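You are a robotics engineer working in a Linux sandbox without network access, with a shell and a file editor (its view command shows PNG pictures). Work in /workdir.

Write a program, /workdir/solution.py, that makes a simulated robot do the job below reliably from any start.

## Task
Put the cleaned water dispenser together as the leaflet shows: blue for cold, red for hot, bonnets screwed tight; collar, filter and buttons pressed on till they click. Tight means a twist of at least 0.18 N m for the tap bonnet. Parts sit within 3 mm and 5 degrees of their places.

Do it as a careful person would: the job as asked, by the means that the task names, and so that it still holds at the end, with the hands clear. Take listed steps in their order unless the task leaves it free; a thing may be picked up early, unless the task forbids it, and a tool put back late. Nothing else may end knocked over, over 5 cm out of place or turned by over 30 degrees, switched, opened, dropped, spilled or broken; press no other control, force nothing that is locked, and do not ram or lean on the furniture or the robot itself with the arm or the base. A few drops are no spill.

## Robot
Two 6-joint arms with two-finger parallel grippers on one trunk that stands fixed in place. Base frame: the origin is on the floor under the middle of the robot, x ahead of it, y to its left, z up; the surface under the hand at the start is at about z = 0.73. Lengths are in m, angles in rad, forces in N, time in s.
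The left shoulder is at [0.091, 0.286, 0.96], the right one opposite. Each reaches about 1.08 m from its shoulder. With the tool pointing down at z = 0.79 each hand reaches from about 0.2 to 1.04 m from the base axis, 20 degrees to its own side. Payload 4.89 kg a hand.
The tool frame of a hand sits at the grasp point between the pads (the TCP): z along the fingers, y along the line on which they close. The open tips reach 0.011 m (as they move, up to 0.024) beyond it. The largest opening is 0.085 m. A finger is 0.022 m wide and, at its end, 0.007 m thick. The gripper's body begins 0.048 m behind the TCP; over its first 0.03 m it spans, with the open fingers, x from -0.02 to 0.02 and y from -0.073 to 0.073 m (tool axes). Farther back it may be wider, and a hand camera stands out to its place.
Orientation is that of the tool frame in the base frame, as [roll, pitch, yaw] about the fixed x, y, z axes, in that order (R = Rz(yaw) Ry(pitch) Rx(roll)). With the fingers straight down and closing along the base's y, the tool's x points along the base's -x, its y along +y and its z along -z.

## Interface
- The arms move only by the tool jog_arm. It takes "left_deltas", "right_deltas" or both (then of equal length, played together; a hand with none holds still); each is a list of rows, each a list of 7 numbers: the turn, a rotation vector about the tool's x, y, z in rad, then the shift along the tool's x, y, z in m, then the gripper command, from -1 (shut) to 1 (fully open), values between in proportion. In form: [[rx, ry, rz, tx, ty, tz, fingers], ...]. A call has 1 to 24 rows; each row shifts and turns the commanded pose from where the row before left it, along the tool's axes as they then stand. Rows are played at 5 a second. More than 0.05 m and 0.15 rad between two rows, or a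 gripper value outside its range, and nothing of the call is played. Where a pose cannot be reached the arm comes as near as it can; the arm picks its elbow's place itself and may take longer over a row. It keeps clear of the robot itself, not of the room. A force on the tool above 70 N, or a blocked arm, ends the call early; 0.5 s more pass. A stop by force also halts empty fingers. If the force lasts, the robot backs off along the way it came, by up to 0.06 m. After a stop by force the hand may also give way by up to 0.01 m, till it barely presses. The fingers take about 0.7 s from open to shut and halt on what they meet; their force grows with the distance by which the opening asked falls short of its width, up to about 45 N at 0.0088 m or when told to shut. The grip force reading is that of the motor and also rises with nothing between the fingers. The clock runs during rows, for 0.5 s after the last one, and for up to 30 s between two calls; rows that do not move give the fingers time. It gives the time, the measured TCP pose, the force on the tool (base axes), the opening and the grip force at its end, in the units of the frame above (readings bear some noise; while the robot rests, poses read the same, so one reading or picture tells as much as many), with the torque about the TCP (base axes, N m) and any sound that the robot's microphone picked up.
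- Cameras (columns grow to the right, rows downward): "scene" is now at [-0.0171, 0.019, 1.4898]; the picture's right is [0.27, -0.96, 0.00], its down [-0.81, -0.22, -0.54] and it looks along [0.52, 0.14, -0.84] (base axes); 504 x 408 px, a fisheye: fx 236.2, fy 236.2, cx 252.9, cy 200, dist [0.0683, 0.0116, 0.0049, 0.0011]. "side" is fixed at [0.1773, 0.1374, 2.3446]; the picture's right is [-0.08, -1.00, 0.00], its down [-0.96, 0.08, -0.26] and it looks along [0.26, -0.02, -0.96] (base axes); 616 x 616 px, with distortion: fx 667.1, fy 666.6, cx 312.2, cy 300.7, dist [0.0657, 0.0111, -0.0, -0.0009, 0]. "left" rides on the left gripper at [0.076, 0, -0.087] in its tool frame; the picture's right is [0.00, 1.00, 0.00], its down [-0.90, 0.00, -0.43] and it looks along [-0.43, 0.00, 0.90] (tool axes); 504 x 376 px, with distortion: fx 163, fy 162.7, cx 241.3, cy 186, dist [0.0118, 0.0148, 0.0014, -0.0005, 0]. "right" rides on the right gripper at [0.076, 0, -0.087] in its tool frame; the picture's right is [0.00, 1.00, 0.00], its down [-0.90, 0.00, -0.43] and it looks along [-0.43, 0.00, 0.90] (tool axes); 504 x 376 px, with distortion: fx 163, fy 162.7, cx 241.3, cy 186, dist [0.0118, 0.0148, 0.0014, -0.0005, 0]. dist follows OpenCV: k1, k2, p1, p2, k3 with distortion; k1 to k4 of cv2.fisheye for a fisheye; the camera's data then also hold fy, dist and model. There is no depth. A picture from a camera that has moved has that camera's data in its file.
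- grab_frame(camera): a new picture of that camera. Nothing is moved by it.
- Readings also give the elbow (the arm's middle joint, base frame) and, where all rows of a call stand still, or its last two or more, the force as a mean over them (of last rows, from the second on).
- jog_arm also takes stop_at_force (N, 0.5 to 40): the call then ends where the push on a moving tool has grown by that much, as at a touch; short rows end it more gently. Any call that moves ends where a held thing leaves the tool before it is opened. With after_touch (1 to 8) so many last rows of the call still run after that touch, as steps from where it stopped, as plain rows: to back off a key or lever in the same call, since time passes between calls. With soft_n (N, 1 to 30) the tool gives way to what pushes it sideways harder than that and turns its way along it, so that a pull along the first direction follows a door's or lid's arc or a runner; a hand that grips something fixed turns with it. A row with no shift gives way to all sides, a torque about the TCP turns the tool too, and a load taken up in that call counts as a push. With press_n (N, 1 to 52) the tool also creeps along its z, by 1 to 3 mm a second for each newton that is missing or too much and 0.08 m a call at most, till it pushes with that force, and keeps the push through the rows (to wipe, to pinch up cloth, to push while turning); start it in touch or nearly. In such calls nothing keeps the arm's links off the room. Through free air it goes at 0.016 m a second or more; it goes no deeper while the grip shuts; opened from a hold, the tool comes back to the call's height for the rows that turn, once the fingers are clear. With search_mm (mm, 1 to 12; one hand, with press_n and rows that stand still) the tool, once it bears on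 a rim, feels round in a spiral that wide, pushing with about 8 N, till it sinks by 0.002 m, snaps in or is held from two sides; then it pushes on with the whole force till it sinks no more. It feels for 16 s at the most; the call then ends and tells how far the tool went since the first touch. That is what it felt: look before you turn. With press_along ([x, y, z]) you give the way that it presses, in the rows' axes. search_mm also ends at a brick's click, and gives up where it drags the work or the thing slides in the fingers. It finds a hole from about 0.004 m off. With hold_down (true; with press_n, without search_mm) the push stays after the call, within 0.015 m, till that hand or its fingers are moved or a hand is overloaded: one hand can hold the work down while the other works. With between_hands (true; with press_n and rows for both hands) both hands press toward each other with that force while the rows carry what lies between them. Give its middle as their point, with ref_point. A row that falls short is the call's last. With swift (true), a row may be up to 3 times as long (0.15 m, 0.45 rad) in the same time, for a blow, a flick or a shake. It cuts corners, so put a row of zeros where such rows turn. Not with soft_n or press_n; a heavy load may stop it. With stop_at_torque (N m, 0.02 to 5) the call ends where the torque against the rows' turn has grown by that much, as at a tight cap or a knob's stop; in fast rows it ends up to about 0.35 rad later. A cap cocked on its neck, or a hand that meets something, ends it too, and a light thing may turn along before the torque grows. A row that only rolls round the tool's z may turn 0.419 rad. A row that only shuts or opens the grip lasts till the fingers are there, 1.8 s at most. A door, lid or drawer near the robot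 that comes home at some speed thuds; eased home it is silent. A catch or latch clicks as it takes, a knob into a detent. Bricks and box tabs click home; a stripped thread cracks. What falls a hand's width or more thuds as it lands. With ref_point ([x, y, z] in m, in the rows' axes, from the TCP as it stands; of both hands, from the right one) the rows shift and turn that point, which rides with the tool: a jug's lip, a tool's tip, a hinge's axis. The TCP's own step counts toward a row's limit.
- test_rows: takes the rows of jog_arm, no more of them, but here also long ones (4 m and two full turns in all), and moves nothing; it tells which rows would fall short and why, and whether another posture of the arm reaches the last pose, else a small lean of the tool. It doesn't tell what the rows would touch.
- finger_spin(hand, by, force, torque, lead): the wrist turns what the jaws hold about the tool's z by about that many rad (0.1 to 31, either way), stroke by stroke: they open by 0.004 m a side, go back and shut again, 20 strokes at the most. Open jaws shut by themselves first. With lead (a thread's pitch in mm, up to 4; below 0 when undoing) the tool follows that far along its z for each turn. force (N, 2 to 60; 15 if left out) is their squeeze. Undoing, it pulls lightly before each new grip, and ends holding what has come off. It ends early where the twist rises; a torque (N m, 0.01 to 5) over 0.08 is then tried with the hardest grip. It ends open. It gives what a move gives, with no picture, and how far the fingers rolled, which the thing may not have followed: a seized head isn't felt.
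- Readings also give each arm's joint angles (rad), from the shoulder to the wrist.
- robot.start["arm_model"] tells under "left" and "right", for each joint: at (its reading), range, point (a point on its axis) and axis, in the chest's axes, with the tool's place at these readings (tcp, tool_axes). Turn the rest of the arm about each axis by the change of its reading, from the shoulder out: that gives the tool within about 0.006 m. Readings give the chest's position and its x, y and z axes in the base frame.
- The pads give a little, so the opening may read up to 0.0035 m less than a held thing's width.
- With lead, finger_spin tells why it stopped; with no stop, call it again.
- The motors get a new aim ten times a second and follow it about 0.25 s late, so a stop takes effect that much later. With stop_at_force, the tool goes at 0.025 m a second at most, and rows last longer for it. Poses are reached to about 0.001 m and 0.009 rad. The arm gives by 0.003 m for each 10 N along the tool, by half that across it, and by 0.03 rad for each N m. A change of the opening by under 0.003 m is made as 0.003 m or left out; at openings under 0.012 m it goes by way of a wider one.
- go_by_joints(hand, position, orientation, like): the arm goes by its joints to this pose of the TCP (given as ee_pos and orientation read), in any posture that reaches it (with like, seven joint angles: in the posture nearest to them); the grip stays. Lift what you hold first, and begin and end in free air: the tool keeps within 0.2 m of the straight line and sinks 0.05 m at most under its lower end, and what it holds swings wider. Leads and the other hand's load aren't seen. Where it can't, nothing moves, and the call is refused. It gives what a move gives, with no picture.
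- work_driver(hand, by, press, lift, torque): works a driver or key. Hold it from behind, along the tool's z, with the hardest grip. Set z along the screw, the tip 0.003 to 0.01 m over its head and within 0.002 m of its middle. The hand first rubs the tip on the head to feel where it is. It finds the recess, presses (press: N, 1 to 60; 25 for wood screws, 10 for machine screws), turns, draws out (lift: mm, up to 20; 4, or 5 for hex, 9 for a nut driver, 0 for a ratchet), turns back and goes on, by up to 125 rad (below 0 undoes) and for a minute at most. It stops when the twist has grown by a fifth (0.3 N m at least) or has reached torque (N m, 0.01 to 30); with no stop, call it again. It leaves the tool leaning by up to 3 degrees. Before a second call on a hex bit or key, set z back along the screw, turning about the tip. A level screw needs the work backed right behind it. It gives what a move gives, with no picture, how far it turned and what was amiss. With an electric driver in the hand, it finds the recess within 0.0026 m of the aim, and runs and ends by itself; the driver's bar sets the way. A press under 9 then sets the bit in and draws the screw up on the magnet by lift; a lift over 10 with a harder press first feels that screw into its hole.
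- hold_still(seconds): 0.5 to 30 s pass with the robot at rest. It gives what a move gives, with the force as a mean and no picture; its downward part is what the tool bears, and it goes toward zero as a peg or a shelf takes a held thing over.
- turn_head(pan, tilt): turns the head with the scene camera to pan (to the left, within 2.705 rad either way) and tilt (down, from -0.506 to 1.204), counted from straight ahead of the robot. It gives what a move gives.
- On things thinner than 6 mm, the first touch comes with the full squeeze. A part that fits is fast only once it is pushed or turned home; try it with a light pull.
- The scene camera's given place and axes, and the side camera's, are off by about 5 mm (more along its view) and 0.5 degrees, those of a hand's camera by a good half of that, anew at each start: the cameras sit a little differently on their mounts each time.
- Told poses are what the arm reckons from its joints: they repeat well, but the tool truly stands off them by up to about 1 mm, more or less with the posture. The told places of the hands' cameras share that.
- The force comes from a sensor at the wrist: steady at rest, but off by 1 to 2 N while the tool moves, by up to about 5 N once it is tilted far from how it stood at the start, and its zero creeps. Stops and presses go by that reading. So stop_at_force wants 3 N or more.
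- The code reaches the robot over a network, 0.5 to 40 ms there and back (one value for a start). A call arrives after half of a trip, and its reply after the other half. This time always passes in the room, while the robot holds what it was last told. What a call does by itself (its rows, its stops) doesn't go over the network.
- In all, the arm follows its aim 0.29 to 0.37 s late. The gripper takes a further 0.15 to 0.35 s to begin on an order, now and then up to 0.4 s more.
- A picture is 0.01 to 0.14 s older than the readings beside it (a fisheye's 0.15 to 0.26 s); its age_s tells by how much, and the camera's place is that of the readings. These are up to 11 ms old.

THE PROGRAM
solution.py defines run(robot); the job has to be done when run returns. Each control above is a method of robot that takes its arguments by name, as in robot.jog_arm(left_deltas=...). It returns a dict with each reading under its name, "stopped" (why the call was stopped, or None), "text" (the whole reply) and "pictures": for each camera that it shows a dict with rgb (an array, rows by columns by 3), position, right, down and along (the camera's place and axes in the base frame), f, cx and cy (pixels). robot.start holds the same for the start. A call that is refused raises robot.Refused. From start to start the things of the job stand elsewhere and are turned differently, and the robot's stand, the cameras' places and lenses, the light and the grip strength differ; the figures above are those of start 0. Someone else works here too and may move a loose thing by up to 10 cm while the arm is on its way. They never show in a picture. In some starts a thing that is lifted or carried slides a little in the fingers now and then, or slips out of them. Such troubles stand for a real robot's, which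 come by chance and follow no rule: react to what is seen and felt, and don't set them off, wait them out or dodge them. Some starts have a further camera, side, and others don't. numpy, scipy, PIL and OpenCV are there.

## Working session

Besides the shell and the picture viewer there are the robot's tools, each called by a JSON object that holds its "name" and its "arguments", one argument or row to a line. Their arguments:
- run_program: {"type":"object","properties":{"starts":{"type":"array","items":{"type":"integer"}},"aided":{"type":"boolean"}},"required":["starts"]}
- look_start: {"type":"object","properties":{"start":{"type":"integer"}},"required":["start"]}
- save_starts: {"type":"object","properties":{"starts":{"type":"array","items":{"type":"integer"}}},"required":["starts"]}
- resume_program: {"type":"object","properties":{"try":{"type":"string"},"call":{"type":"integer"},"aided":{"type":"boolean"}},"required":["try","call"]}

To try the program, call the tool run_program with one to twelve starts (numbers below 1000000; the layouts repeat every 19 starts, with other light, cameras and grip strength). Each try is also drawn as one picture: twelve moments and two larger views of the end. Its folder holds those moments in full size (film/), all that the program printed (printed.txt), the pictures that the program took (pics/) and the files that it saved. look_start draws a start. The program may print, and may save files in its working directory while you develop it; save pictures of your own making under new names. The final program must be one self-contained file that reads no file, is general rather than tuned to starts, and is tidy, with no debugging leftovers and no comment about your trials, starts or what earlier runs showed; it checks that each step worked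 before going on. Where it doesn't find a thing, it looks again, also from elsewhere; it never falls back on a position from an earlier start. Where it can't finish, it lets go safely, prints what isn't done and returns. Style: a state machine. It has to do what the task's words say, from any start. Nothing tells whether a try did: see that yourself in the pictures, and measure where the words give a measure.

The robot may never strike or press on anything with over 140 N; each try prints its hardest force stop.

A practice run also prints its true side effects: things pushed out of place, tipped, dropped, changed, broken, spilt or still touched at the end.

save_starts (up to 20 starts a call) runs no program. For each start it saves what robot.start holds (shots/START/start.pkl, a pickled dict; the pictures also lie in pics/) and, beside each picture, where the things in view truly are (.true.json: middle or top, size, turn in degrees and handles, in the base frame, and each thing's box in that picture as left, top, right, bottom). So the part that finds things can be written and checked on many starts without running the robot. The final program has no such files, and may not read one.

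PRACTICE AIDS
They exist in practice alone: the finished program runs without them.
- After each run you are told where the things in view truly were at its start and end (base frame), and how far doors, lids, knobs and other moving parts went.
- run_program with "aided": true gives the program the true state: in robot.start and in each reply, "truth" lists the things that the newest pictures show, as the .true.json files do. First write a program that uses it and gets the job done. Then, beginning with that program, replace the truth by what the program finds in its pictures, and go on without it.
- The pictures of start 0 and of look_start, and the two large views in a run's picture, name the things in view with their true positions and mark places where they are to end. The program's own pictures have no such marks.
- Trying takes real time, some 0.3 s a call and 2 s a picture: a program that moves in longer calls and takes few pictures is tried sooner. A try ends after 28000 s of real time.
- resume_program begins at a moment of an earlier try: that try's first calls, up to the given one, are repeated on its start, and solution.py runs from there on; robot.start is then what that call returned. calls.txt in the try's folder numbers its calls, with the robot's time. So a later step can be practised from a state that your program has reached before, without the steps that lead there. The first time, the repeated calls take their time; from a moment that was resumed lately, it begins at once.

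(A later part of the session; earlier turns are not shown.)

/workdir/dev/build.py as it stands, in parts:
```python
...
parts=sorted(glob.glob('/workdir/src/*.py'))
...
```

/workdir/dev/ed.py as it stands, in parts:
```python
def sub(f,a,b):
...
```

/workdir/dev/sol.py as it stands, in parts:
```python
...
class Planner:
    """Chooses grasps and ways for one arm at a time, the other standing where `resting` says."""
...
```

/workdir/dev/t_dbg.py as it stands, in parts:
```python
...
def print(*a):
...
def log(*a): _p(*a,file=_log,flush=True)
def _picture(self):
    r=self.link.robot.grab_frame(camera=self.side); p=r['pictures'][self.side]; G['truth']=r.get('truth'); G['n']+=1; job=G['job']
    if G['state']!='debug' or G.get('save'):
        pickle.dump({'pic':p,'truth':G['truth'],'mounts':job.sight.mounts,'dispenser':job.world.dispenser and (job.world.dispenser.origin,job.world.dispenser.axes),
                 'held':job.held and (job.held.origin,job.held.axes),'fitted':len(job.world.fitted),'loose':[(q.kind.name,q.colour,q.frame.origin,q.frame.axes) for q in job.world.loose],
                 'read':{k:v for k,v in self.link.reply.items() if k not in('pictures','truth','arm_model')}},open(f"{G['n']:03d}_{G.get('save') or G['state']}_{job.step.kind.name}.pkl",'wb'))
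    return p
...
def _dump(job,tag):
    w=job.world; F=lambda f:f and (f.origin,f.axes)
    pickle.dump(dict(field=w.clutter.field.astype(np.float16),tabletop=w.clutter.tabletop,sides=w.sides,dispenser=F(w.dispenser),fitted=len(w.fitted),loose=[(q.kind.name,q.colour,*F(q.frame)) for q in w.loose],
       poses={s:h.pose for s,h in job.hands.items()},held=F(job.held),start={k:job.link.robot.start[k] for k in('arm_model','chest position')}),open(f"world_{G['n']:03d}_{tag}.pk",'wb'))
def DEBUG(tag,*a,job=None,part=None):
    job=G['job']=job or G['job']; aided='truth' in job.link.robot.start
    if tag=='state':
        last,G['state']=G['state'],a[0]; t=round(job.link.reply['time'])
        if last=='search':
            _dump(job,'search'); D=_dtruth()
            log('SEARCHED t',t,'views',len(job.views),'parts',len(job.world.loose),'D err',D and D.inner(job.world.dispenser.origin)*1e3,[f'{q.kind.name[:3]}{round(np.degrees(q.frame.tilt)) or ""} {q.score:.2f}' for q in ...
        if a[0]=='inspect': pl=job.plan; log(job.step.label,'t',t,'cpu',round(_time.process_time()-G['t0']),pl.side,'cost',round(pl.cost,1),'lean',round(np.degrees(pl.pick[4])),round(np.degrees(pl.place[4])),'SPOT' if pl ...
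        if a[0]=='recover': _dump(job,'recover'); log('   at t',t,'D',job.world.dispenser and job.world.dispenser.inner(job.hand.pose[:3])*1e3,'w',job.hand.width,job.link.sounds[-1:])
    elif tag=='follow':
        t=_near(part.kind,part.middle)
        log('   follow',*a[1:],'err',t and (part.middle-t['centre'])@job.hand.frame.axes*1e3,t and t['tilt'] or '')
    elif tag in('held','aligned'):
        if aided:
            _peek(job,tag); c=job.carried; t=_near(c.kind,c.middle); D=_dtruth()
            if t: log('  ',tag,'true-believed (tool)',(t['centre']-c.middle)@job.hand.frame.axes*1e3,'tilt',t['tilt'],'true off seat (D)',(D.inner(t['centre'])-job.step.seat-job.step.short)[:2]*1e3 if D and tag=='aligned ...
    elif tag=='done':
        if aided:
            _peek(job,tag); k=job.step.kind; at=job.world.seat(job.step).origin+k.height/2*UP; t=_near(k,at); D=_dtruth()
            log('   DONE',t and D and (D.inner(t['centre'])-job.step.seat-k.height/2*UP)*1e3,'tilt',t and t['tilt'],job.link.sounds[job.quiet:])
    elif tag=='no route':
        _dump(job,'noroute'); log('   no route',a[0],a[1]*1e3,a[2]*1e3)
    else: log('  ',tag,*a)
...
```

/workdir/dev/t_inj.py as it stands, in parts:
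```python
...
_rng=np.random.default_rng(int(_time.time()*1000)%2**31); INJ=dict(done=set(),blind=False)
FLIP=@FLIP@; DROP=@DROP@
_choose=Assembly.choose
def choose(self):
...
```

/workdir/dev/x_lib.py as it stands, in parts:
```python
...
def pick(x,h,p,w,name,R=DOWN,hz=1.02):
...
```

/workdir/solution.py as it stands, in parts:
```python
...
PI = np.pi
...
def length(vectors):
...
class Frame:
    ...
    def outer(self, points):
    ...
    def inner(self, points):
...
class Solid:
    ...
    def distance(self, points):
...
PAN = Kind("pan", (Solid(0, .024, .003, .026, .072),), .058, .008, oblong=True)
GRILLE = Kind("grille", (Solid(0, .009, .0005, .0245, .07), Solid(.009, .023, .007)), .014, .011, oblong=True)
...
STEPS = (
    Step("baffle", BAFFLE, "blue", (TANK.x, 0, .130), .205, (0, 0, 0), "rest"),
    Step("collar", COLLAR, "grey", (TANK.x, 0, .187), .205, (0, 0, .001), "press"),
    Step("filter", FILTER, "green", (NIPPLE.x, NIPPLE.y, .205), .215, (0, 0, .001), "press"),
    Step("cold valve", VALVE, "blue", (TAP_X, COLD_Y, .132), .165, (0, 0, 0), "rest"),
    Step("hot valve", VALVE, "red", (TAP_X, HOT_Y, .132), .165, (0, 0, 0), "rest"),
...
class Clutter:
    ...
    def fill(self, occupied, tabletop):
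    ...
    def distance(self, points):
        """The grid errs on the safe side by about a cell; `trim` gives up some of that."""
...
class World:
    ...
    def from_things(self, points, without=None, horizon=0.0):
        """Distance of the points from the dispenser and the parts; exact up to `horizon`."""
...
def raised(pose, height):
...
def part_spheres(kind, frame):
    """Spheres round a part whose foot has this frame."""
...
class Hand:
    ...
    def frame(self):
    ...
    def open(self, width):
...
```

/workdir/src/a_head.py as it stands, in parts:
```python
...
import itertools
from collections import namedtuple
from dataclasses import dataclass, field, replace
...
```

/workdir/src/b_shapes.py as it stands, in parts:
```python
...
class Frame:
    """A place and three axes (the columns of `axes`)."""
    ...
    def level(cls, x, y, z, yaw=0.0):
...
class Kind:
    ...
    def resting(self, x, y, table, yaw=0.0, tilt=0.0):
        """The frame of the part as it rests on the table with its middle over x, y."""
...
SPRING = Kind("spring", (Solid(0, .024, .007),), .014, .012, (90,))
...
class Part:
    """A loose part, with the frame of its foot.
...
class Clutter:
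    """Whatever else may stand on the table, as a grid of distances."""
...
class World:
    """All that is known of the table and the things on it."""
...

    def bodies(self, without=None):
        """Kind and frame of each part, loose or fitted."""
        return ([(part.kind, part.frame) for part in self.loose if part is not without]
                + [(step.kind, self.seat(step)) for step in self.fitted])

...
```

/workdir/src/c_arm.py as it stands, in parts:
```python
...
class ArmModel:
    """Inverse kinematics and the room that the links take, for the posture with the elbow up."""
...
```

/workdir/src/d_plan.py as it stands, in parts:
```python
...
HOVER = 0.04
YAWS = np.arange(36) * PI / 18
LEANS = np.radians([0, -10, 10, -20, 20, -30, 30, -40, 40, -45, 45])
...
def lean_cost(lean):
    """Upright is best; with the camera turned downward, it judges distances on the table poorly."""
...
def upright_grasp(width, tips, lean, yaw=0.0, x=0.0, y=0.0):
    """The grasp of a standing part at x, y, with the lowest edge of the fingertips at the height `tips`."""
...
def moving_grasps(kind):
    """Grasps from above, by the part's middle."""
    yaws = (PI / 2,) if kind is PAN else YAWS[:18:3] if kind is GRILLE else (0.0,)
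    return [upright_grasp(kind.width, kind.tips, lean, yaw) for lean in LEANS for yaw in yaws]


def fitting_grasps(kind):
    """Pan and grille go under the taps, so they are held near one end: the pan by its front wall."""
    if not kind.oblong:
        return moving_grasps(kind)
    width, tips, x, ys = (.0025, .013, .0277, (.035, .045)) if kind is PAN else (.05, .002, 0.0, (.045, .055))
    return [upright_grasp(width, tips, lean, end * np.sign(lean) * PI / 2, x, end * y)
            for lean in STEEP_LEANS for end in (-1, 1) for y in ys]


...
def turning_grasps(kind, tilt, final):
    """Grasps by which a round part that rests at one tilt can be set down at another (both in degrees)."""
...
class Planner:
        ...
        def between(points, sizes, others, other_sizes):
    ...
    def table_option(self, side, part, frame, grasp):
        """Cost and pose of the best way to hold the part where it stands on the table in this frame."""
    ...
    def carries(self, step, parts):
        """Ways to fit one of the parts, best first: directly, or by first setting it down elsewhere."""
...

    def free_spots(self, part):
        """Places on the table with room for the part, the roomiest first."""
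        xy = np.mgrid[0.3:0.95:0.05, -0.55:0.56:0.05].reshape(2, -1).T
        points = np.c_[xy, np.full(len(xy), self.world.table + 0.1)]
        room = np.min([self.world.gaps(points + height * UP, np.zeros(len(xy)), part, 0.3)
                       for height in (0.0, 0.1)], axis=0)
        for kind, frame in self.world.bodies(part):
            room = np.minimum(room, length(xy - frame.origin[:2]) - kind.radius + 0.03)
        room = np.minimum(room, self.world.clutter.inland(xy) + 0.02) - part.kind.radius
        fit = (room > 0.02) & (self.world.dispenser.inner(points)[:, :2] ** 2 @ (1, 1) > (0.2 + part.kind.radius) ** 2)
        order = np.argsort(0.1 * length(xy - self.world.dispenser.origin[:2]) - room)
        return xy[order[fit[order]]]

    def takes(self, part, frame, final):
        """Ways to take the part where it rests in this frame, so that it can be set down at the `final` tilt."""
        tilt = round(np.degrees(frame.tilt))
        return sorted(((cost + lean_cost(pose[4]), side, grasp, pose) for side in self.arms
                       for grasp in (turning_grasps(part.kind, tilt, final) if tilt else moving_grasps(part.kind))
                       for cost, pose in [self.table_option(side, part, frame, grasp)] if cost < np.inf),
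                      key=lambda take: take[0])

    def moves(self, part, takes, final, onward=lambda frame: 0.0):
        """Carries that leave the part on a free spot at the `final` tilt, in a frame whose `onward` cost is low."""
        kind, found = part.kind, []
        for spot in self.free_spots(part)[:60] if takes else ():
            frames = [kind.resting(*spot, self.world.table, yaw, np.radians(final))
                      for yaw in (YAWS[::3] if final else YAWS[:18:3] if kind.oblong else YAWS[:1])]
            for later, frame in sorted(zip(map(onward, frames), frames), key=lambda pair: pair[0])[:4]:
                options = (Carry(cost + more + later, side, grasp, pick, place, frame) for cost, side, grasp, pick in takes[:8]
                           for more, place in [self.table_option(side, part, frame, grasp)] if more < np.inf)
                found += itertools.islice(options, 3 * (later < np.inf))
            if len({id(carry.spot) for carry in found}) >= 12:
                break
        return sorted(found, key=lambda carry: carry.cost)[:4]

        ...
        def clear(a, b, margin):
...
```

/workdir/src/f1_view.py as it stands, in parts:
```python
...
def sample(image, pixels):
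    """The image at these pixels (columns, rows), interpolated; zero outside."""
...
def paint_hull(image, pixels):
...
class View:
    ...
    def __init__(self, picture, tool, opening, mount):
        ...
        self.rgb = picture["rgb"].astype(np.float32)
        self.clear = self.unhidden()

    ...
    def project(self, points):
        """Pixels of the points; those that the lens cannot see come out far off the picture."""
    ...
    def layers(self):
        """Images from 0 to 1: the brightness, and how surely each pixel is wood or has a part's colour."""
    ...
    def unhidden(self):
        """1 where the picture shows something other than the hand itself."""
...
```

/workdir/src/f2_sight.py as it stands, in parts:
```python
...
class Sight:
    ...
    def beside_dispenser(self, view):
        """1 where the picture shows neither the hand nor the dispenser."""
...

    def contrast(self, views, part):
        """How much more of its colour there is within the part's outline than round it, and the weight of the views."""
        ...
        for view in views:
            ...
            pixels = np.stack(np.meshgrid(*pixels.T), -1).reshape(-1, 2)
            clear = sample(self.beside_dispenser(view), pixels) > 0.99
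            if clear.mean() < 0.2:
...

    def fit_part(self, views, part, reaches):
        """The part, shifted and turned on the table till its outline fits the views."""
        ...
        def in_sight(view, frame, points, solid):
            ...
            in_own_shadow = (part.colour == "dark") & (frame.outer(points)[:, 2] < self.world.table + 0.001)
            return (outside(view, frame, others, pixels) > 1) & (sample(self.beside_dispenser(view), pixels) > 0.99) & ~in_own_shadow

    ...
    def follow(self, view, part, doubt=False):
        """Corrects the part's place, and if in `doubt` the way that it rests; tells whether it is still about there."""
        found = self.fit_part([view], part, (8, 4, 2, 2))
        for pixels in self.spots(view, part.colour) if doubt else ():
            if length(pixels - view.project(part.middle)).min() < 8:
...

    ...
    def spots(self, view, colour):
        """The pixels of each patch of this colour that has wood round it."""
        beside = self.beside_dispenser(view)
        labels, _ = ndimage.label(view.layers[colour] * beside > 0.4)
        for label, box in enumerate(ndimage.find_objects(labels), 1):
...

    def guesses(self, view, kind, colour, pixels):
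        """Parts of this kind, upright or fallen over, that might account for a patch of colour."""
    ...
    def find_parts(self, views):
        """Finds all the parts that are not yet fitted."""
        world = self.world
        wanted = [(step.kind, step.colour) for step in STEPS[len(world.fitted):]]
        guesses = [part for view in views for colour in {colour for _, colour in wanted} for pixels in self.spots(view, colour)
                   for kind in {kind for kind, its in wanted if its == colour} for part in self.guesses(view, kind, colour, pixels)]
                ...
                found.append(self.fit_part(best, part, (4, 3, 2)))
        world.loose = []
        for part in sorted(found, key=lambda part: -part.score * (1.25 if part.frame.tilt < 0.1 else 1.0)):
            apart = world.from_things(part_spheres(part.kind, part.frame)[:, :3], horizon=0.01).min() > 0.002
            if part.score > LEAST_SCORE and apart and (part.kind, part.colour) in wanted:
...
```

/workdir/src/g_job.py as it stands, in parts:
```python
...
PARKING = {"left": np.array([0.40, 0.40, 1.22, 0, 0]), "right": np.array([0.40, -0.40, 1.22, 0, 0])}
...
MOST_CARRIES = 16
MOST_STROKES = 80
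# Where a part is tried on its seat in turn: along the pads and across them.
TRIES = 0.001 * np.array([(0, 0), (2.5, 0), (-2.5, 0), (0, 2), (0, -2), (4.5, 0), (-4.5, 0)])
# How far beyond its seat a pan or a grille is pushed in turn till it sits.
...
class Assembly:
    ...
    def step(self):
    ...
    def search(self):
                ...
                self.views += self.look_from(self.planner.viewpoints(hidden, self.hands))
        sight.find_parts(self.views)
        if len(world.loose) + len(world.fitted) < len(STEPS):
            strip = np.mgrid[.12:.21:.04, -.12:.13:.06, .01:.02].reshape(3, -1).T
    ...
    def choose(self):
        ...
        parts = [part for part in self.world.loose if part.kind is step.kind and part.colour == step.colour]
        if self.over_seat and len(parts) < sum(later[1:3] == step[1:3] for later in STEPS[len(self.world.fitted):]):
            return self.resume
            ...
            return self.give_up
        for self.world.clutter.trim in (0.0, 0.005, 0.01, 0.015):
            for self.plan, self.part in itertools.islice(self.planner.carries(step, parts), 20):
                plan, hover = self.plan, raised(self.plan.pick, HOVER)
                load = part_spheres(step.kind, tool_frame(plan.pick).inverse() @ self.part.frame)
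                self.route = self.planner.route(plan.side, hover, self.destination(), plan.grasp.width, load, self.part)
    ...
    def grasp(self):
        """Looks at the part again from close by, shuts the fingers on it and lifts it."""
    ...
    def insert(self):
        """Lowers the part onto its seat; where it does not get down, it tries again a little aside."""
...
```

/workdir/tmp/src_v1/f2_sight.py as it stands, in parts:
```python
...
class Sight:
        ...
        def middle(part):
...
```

```bash
cd /workdir; cat dev/vlib.py dev/ed.py dev/m25.py dev/m18.py; grep -l "runs/0" dev/*.py | tr '\n' ' '
```

```text
from sol import *
import pickle,glob,os,time,sys
from mont import mont
from lay import truth
np.set_printoptions(precision=2,suppress=True,linewidth=170)
def load_view(f,mounts):
    d=pickle.load(open(f,'rb')); p=d['pic']; r=d['read']
    side=min(('left','right'),key=lambda h:length(np.array(r[h+'_ee_pos'])-p['position']))
    tool=Frame(r[side+'_ee_pos'],Rotation.from_euler('xyz',r[side+'_orientation']).as_matrix())
    v=View(p,tool,r[side+'_gripper_width'],mounts[side]); v.side=side; v.truth=d.get('truth'); v.name=os.path.basename(f)[:-4]; v.tool=tool; v.read=r
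    return v
def load_run(d,pat='*'):
    mounts={h:np.zeros(6) for h in ('left','right')}
    return [load_view(f,mounts) for f in sorted(glob.glob(f'/workdir/runs/{d}/{pat}.pkl'))],mounts
def bgr(v): return v.rgb[...,::-1].astype(np.uint8).copy()
def outline(im,mask,col):
    c,_=cv2.findContours((mask>0.5).astype(np.uint8),cv2.RETR_LIST,cv2.CHAIN_APPROX_NONE); cv2.drawContours(im,c,-1,col,1); return im
def show(ims,cols,scale=1.0): mont(ims,'/workdir/tmp/a.png',cols,scale)
KN={k.name:k for k in (BAFFLE,COLLAR,FILTER,VALVE,SPRING,BONNET,BUTTON,PAN,GRILLE)}
def load2(f):
    """view, world, sight as they were in the run"""
    d=pickle.load(open(f,'rb')); v=load_view(f,d['mounts']); w=World(.73,None); w.dispenser=d['dispenser'] and Frame(*d['dispenser']); w.fitted=list(STEPS[:d['fitted']])
    w.loose=[Part(KN[n],c,Frame(o,a)) for n,c,o,a in d['loose']]; v.held=d['held'] and Frame(*d['held']); v.step=STEPS[min(d['fitted'],12)]
    S=Sight(w); S.mounts=d['mounts']; return v,w,S
def tnear(v,kind,at):
    c=[t for t in v.truth or () if t['name'].split()[-1]==kind.name]
    return min(c,key=lambda t:length(np.array(t['centre'])-at)) if c else None
def target(v,w):
    return min([p for p in w.loose if p.kind is v.step.kind and p.colour==v.step.colour],key=lambda p:length(p.middle-v.tool.origin))
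def crop(v,at,r,size=250,layer=None,solids=(),gamma=1.0,text=None):
    c=v.project(np.asarray(at,float)); im=bgr(v) if layer is None else cv2.cvtColor((v.layers[layer]*255).astype(np.uint8),cv2.COLOR_GRAY2BGR)
    k=size/(2*r); M=np.array([[k,0,size/2-k*c[0]],[0,k,size/2-k*c[1]]]); im=cv2.warpAffine(im,M,(size,size),flags=cv2.INTER_CUBIC)
    if gamma!=1: im=(255*(im/255.)**gamma).astype(np.uint8)
    for frame,sos,col in solids:
        for so in sos: cv2.polylines(im,[cv2.convexHull(np.round((v.project(frame.outer(so.corners))@M[:,:2]+M[:,2])*4).astype(np.int32))],True,col,1,cv2.LINE_AA,2)
    if text: cv2.putText(im,text,(3,13),0,.42,(0,255,0))
    return im
def load_world(f):
    d=pickle.load(open(f,'rb')); C=Clutter(.73); C.field=d['field'].astype(float); C.tabletop=d['tabletop']; F=lambda x:x and Frame(*x)
    w=World(.73,C,F(d['dispenser']),[Part(KN[n],c,Frame(o,a)) for n,c,o,a in d['loose']],list(STEPS[:d['fitted']]),d['sides'])
    P=Planner(w,{s:ArmModel(d['start']['arm_model'][s],d['start']['chest position']) for s in PARKING},PARKING); return w,P,d
def sub(f,a,b):
    f='/workdir/src/'+f if '/' not in f else f
    s=open(f).read(); assert s.count(a)==1,(f,a,s.count(a)); open(f,'w').write(s.replace(a,b))
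def between(f,a,b,new):
    f='/workdir/src/'+f if '/' not in f else f
    s=open(f).read(); assert s.count(a)==1,(f,a,s.count(a)); i=s.index(a); j=s.index(b,i+1) if b else len(s); open(f,'w').write(s[:i]+new+s[j:])
dev/ba0.py dev/ds.py dev/m1.py dev/m10.py dev/m15.py dev/m2.py dev/m3.py cat: dev/m25.py: No such file or directory
cat: dev/m18.py: No such file or directory
```

```bash
cd /workdir; ls -la dev | awk '{print $5,$6,$7,$8,$9}' | column -c 200; cat dev/build.py; diff -r src tmp/src_v4 && echo same
```

```text
import glob,sys
parts=sorted(glob.glob('/workdir/src/*.py'))
src=''.join(open(f).read() for f in parts)
extra=''.join(open(f).read() for f in sys.argv[1:])
open('/workdir/solution.py','w').write(src+('\n\n'+extra if extra else ''))
open('/workdir/dev/sol.py','w').write(src)
Only in src: a_head.py
Only in src: b_shapes.py
Only in src: c_arm.py
Only in src: d_plan.py
Only in src: e_motion.py
Only in src: f1_view.py
Only in src: f2_sight.py
Only in src: g_job.pybash: column: command not found
```

```bash
cd /workdir; ls dev | tr '\n' ' '; echo; ls -R tmp | tr '\n' ' '; echo; ls shots/* | head -20 | tr '\n' ' '; ls start0/pics; cat dev/mont.py dev/lay.py
```

```text
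ba0.py build.py ds.py ed.py lay.py lg.sh m1.py m10.py m11.py m12.py m13.py m14.py m15.py m16.py m2.py m3.py m4.py m5.py m6.py m7.py m8.py m9.py mk.sh mont.py offline.py pm.py sol.py t_collect.py t_dbg.py t_inj.py t_lib.py t_pan.py t_rec.py t_resume.py t_truth.py vis0.py vlib.py x_lib.py 
tmp: a.png b.png ba0.npy cal10.pkl cal11.pkl cal2.pkl cal3.pkl cal4.pkl cal5.pkl cal8.pkl cal9.pkl disp.png leaf.png looks.pk o1.txt o2.txt p1.png p2.png scenes.png sides0.png sides1.png src_v1 src_v2 src_v3 src_v4  tmp/src_v1: a_head.py b_shapes.py c_arm.py d_plan.py e_motion.py f1_view.py f2_sight.py g_job.py  tmp/src_v2: a_head.py b_shapes.py c_arm.py d_plan.py e_motion.py f1_view.py f2_sight.py g_job.py  tmp/src_v3:  tmp/src_v4: 
shots/0: pics start.pkl  shots/1: pics start.pkl  shots/10: pics start.pkl  shots/1000: pics start.pkl  shots/1001: pics start.pkl  000_left.json
000_left.png
000_right.json
000_right.png
000_scene.json
000_scene.png
000_side.json
000_side.png
import cv2,numpy as np,sys,os
def mont(fs,out,cols=3,scale=1.0,rot=False,crop=None,gamma=1.0):
    ims=[]
    for f in fs:
        im=cv2.imread(f) if isinstance(f,str) else f
        if crop: im=im[crop[1]:crop[3],crop[0]:crop[2]]
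        if rot: im=cv2.rotate(im,cv2.ROTATE_180)
        if gamma!=1: im=(255*(im/255.)**gamma).astype(np.uint8)
        im=cv2.resize(im,None,fx=scale,fy=scale,interpolation=cv2.INTER_CUBIC)
        if isinstance(f,str): cv2.putText(im,os.path.basename(f)[:-4],(4,14),0,0.5,(0,255,255),1)
        ims.append(im)
    H=max(i.shape[0] for i in ims);W=max(i.shape[1] for i in ims)
    ims=[cv2.copyMakeBorder(i,0,H-i.shape[0],0,W-i.shape[1],0) for i in ims]
    while len(ims)%cols: ims.append(np.zeros_like(ims[0]))
    cv2.imwrite(out,np.vstack([np.hstack(ims[r:r+cols]) for r in range(0,len(ims),cols)]))
import json,glob,pickle,numpy as np
def truth(s):
    T={}
    for f in glob.glob(f'/workdir/shots/{s}/pics/*.true.json'):
        for t in json.load(open(f))['things']: T[(t['name'],tuple(t['centre']))]=t
    return list(T.values())
if __name__=='__main__':
    for s in range(19):
        T=truth(s); st=pickle.load(open(f'/workdir/shots/{s}/start.pkl','rb'))
        g=lambda n:[(t['centre'][:2],t['yaw']) for t in T if n in t['name']]
        print(s,len(T),'z',set(t['foot_top_z'][0] for t in T),'D',g('dispenser'),'L',g('leaflet'),'pan',g('pan'),'gr',g('grille'),np.round(st['left_ee_pos'],2),np.round(st['right_ee_pos'],2))
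```

```bash
cd /workdir; find runs -name '*.pkl' -delete; find runs -name '*.pk' -delete; rm -rf tmp/cal*.pkl tmp/looks.pk tmp/src_v3 tmp/src_v4; mkdir -p bak logs; cp -r src bak/src_v4; du -sh . 
cat > /tmp/e1.py <<'E'
import sys; sys.path.insert(0,'/workdir/dev')
from ed import *
# --- end grasps, off-centre pan grasps, clearing neighbours
sub('d_plan.py','''    """Grasps from above, by the part's middle."""
    yaws = (PI / 2,) if kind is PAN else YAWS[:18:3] if kind is GRILLE else (0.0,)
    return [upright_grasp(kind.width, kind.tips, lean, yaw) for lean in LEANS for yaw in yaws]
''','''    """Grasps from above, by the part's middle."""
    yaws = (PI / 2,) if kind is PAN else YAWS[:18:3] if kind is GRILLE else (0.0,)
    return [upright_grasp(kind.width, kind.tips, lean, yaw) for lean in LEANS for yaw in yaws]


def spare_grasps(kind, tilt, final):
    """Grasps for when something stands in the way: the pan toward one end, a lying cylinder by both its ends."""
    if kind is PAN:
        return [upright_grasp(kind.width, kind.tips, lean, PI / 2, 0.0, y) for lean in LEANS for y in (-.045, -.025, .025, .045)]
    grasps = [upright_grasp(kind.height, 0.002, lean, yaw, 0.0, y) for lean in LEANS[:7] for yaw in (-PI / 2, PI / 2)
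              for y in np.linspace(-1, 1, 5) * (kind.radius + 0.003) if tilt == final == 90]
    return [grasp._replace(tip=(kind.radius - grasp.tip[2], grasp.tip[1], kind.height / 2)) for grasp in grasps]
''')
between('d_plan.py','        tilt = round(np.degrees(frame.tilt))\n        return sorted(((cost + lean_cost(pose[4])','    def moves(','''        kind, tilt = part.kind, round(np.degrees(frame.tilt))
        for grasps in (turning_grasps(kind, tilt, final) if tilt else moving_grasps(kind), spare_grasps(kind, tilt, final)):
            takes = [(cost + lean_cost(pose[4]), side, grasp, pose) for side in self.arms for grasp in grasps
                     for cost, pose in [self.table_option(side, part, frame, grasp)] if cost < np.inf]
            if takes:
                break
        return sorted(takes, key=lambda take: take[0])

''')
sub('d_plan.py','''    def free_spots(self, part):''','''    def clearings(self, _, parts):
        """Ways to move other parts that stand close to one of these, the closest first."""
        def gap(other):
            points = np.vstack([part.middle for part in parts])
            return min(solid.distance(other.frame.inner(points)).min() for solid in other.kind.solids)

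        for other in sorted(self.world.loose, key=gap):
            if other not in parts and gap(other) < 0.1:
                yield from ((carry, other) for carry in self.moves(other, self.takes(other, other.frame, 0), 0))

    def free_spots(self, part):''')
sub('g_job.py','''        for self.world.clutter.trim in (0.0, 0.005, 0.01, 0.015):
            for self.plan, self.part in itertools.islice(self.planner.carries(step, parts), 20):
                plan, hover = self.plan, raised(self.plan.pick, HOVER)
                load = part_spheres(step.kind,''','''        for carries, self.world.clutter.trim in itertools.product((self.planner.carries, self.planner.clearings), TRIMS):
            for self.plan, self.part in itertools.islice(carries(step, parts), 20):
                plan, hover = self.plan, raised(self.plan.pick, HOVER)
                load = part_spheres(self.part.kind,''')
sub('g_job.py','''MOST_STROKES = 80
''','''MOST_STROKES = 80
TRIMS = (0.0, 0.005, 0.01, 0.015)
''')
# --- parts that touch in the picture
sub('f2_sight.py','''    def contrast(self, views, part):''','''    def mask(self, view, parts):
        """Sets which pixels are `free` for a part that is looked for: those beside the dispenser and these parts."""
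        hidden = np.zeros(view.clear.shape, np.uint8)
        for part in parts:
            for solid in part.kind.solids:
                paint_hull(hidden, view.project(part.frame.outer(solid.corners)))
        view.free = self.beside_dispenser(view) * (1 - cv2.dilate(hidden, np.ones((3, 3))))

    def contrast(self, views, part):''')
sub('f2_sight.py','clear = sample(self.beside_dispenser(view), pixels) > 0.99','clear = sample(view.free, pixels) > 0.99')
sub('f2_sight.py','(sample(self.beside_dispenser(view), pixels) > 0.99) & ~in_own_shadow','(sample(view.free, pixels) > 0.99) & ~in_own_shadow')
sub('f2_sight.py','''        found = self.fit_part([view], part, (8, 4, 2, 2))
''','''        self.mask(view, [other for other in self.world.loose if other is not part])
        found = self.fit_part([view], part, (8, 4, 2, 2))
''')
between('f2_sight.py','        beside = self.beside_dispenser(view)\n        labels','    def guesses','''        labels, _ = ndimage.label(view.layers[colour] * view.free > 0.4)
        for label, box in enumerate(ndimage.find_objects(labels), 1):
            box = tuple(slice(max(side.start - 4, 0), side.stop + 4) for side in box)
            if np.sum(labels[box] == label) >= 8:
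                spot = ndimage.binary_fill_holes(labels[box] == label)
                ring = np.abs(ndimage.distance_transform_edt(~spot) - 2.75) < 1.25
                if np.sum((view.layers["wood"][box] * view.free[box])[ring]) > 0.4 * ring.sum():
                    yield np.argwhere(spot)[::spot.sum() // 400 + 1, ::-1] + (box[1].start, box[0].start)

''')
sub('f2_sight.py','''        """Finds all the parts that are not yet fitted."""
        world = self.world
        wanted = [(step.kind, step.colour) for step in STEPS[len(world.fitted):]]
''','''        """Finds all the parts that are not yet fitted. One that merges with a larger one shows once that is masked."""
        wanted = [(step.kind, step.colour) for step in STEPS[len(self.world.fitted):]]
        self.world.loose = []
        for _ in range(2):
            if wanted:
                self.add_parts(views, wanted)

    def add_parts(self, views, wanted):
        """Moves the `wanted` parts that the views show into the world."""
        world = self.world
        for view in views:
            self.mask(view, world.loose)
''')
sub('f2_sight.py','''        world.loose = []
        for part in sorted(found''','''        for part in sorted(found''')
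sub('f2_sight.py','''            apart = world.from_things(part_spheres(part.kind, part.frame)[:, :3], horizon=0.01).min() > 0.002''','''            apart = world.from_things(part_spheres(part.kind, part.frame)[:, :3], horizon=0.01).min() > 0.001''')
sub('f1_view.py','self.clear = self.unhidden()','self.clear = self.free = self.unhidden()')
# --- debugging aids
sub('/workdir/dev/t_dbg.py',"pickle.dump({'pic':p,","pickle.dump({'pic':dict(p,rgb=cv2.imencode('.jpg',p['rgb'][...,::-1],[cv2.IMWRITE_JPEG_QUALITY,97,cv2.IMWRITE_JPEG_SAMPLING_FACTOR,cv2.IMWRITE_JPEG_SAMPLING_FACTOR_444])[1]),")
sub('/workdir/dev/vlib.py',"p=d['pic']; r=d['read']","p=d['pic']; r=d['read']; p['rgb']=cv2.imdecode(p['rgb'],1)[...,::-1]")
sub('/workdir/dev/t_dbg.py',"'SPOT' if pl.spot else '')","f'SPOT {job.part.kind.name} {job.part.middle[:2]*100} tilt {np.degrees(job.part.frame.tilt):.0f} -> {pl.spot.origin[:2]*100} tilt {np.degrees(pl.spot.tilt):.0f} w {pl.grasp.width*1e3:.0f}' if pl.spot else '')")
sub('/workdir/dev/t_dbg.py',"if a[0]=='recover': _dump(job,'recover'); log('   at t',t,","if a[0]=='choose' and last=='set_down' and job.carries in(2,5): _dump(job,'choose')\n        if a[0]=='recover': _dump(job,'recover'); log('   in',last,'call',G['calls'],'pic',G['n'],'at t',t,")
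sub('/workdir/dev/t_dbg.py',"field=w.clutter.field.astype(np.float16),tabletop=w.clutter.tabletop","field=np.packbits(w.clutter.field<0),tabletop=w.clutter.tabletop.astype(np.float16)")
sub('/workdir/dev/vlib.py',"C.field=d['field'].astype(float); C.tabletop=d['tabletop'];","C.fill(np.unpackbits(d['field'])[:np.prod(C.SHAPE)].reshape(C.SHAPE)>0,d['tabletop']>0);")
sub('/workdir/dev/t_inj.py',"FLIP=@FLIP@; DROP=@DROP@\n","""FLIP=[]; DROP=[]; TAB=@FLIP@
_run2=run
def run(robot):
    b=[t['centre'] for t in robot.start['truth'] if 'baffle' in t['name']]
    for xy,(f,d) in TAB.items():
        if b and length(np.array(b[0][:2])-xy)<.004: FLIP[:]=f; DROP[:]=d
    log('INJ',FLIP,DROP); _run2(robot)
""")
E
python /tmp/e1.py; python -c "import cv2;print(cv2.__version__,cv2.IMWRITE_JPEG_SAMPLING_FACTOR_444)"
cat > dev/mk.sh <<'E'
#!/bin/bash
# mk.sh [injection table]
cd /workdir
if [ -n "$1" ]; then python - "$1" <<'P'
import sys; open('tmp/inj.py','w').write(open('dev/t_inj.py').read().replace('@FLIP@',sys.argv[1]))
P
python dev/build.py dev/t_dbg.py tmp/inj.py; else python dev/build.py dev/t_dbg.py; fi
python -c "import ast;ast.parse(open('solution.py').read())"
E
dev/mk.sh; python -c "import sys;sys.path.insert(0,'dev');import sol"
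```

```text
243M	.
4.12.0 1118481
```

```bash
cd /workdir; cat > /tmp/e2.py <<'E'
import sys; sys.path.insert(0,'/workdir/dev')
from ed import *
between('f2_sight.py','        """Finds all the parts that are not yet fitted. One','        guesses = [part for view','''        """Looks for the parts that are missing, beside those that are known."""
        world = self.world
        wanted = world.missing()
        for view in views:
            self.mask(view, world.loose)
''')
sub('b_shapes.py','''    def bodies(self, without=None):''','''    def missing(self):
        """Kind and colour of each part that is neither fitted nor known to lie on the table."""
        wanted = Counter((step.kind, step.colour) for step in STEPS[len(self.fitted):])
        return list((wanted - Counter((part.kind, part.colour) for part in self.loose)).elements())

    def bodies(self, without=None):''')
sub('a_head.py','from collections import namedtuple','from collections import Counter, namedtuple')
sub('g_job.py','''        sight.find_parts(self.views)
        if len(world.loose) + len(world.fitted) < len(STEPS):''','''        world.loose = []
        sight.find_parts(self.views)
        if world.missing():''')
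sub('g_job.py','''        if self.over_seat and len(parts) < sum(later[1:3] == step[1:3] for later in STEPS[len(self.world.fitted):]):''','''        if self.over_seat and (step.kind, step.colour) in self.world.missing():''')
E
python /tmp/e2.py
dev/mk.sh "{(.64,.402):([],['cold valve','cold spring','baffle']),(.51,.276):(['filter','cold bonnet','cold button'],[]),(.709,-.301):([],['collar','filter','hot bonnet']),(.66,.293):([],['hot valve','hot spring','cold button','grille']),(.594,.197):(['hot bonnet'],['cold bonnet','hot button','drip pan']),(.767,.301):([],['baffle','filter','cold spring','hot spring']),(.686,.397):([],['hot valve','cold valve','collar','hot bonnet','hot button'])}"
cat > /tmp/t1.py <<'E'
import sys; sys.path.insert(0,'/workdir/dev')
from vlib import *
st=pickle.load(open('/workdir/shots/0/start.pkl','rb'))
C=Clutter(.73); C.fill(np.zeros(C.SHAPE,bool),(C.cells[...,0,0]>.32)&(C.cells[...,0,0]<1.0)&(abs(C.cells[...,0,1])<.6))
w=World(.73,C,Frame.level(.615,.1,.73,PI)); w.fitted=list(STEPS[:6])
P=Planner(w,{s:ArmModel(st['arm_model'][s],st['chest position']) for s in PARKING},PARKING)
pan=Part(PAN,'dark',PAN.resting(.426,.364,.73,np.radians(-5)))
for name,sp in (('by pan',SPRING.resting(.4615,.346,.73,np.radians(85),PI/2)),('by wall',SPRING.resting(.62,.2025,.73,0,PI/2)),('corner',SPRING.resting(.7175,.1,.73,PI/2,PI/2))):
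    s=Part(SPRING,'grey',sp); w.loose=[pan,s]
    for fn in (P.carries,P.clearings):
        t=time.time(); o=list(itertools.islice(fn(STEPS[6],[s]),3))
        print(name,fn.__name__,round(time.time()-t,1),[(p.kind.name,c.side,round(c.cost,1),round(c.grasp.width,3),np.degrees(c.pick[3:]).round(),np.array(c.grasp.tip)*1e3,c.spot and round(np.degrees(c.spot.tilt))) for c,p in o[:1]])
E
python /tmp/t1.py
```

```text
by pan carries 5.1 [('spring', 'left', np.float64(2.8), 0.024, array([-5.,  0.]), array([  5., -10.,  12.]), 90)]
by pan clearings 0.5 [('pan', 'right', np.float64(1.1), 0.058, array([85., 10.]), array([-0.  , -2.41,  9.91]), 0)]
by wall carries 20.2 [('spring', 'left', np.float64(4.9), 0.024, array([-90., -30.]), array([-0.5 ,  3.65, 12.  ]), 90)]
by wall clearings 0.0 []
corner carries 11.4 [('spring', 'left', np.float64(6.0), 0.024, array([-180.,  -30.]), array([-0.5 , -3.65, 12.  ]), 90)]
corner clearings 0.0 []
```

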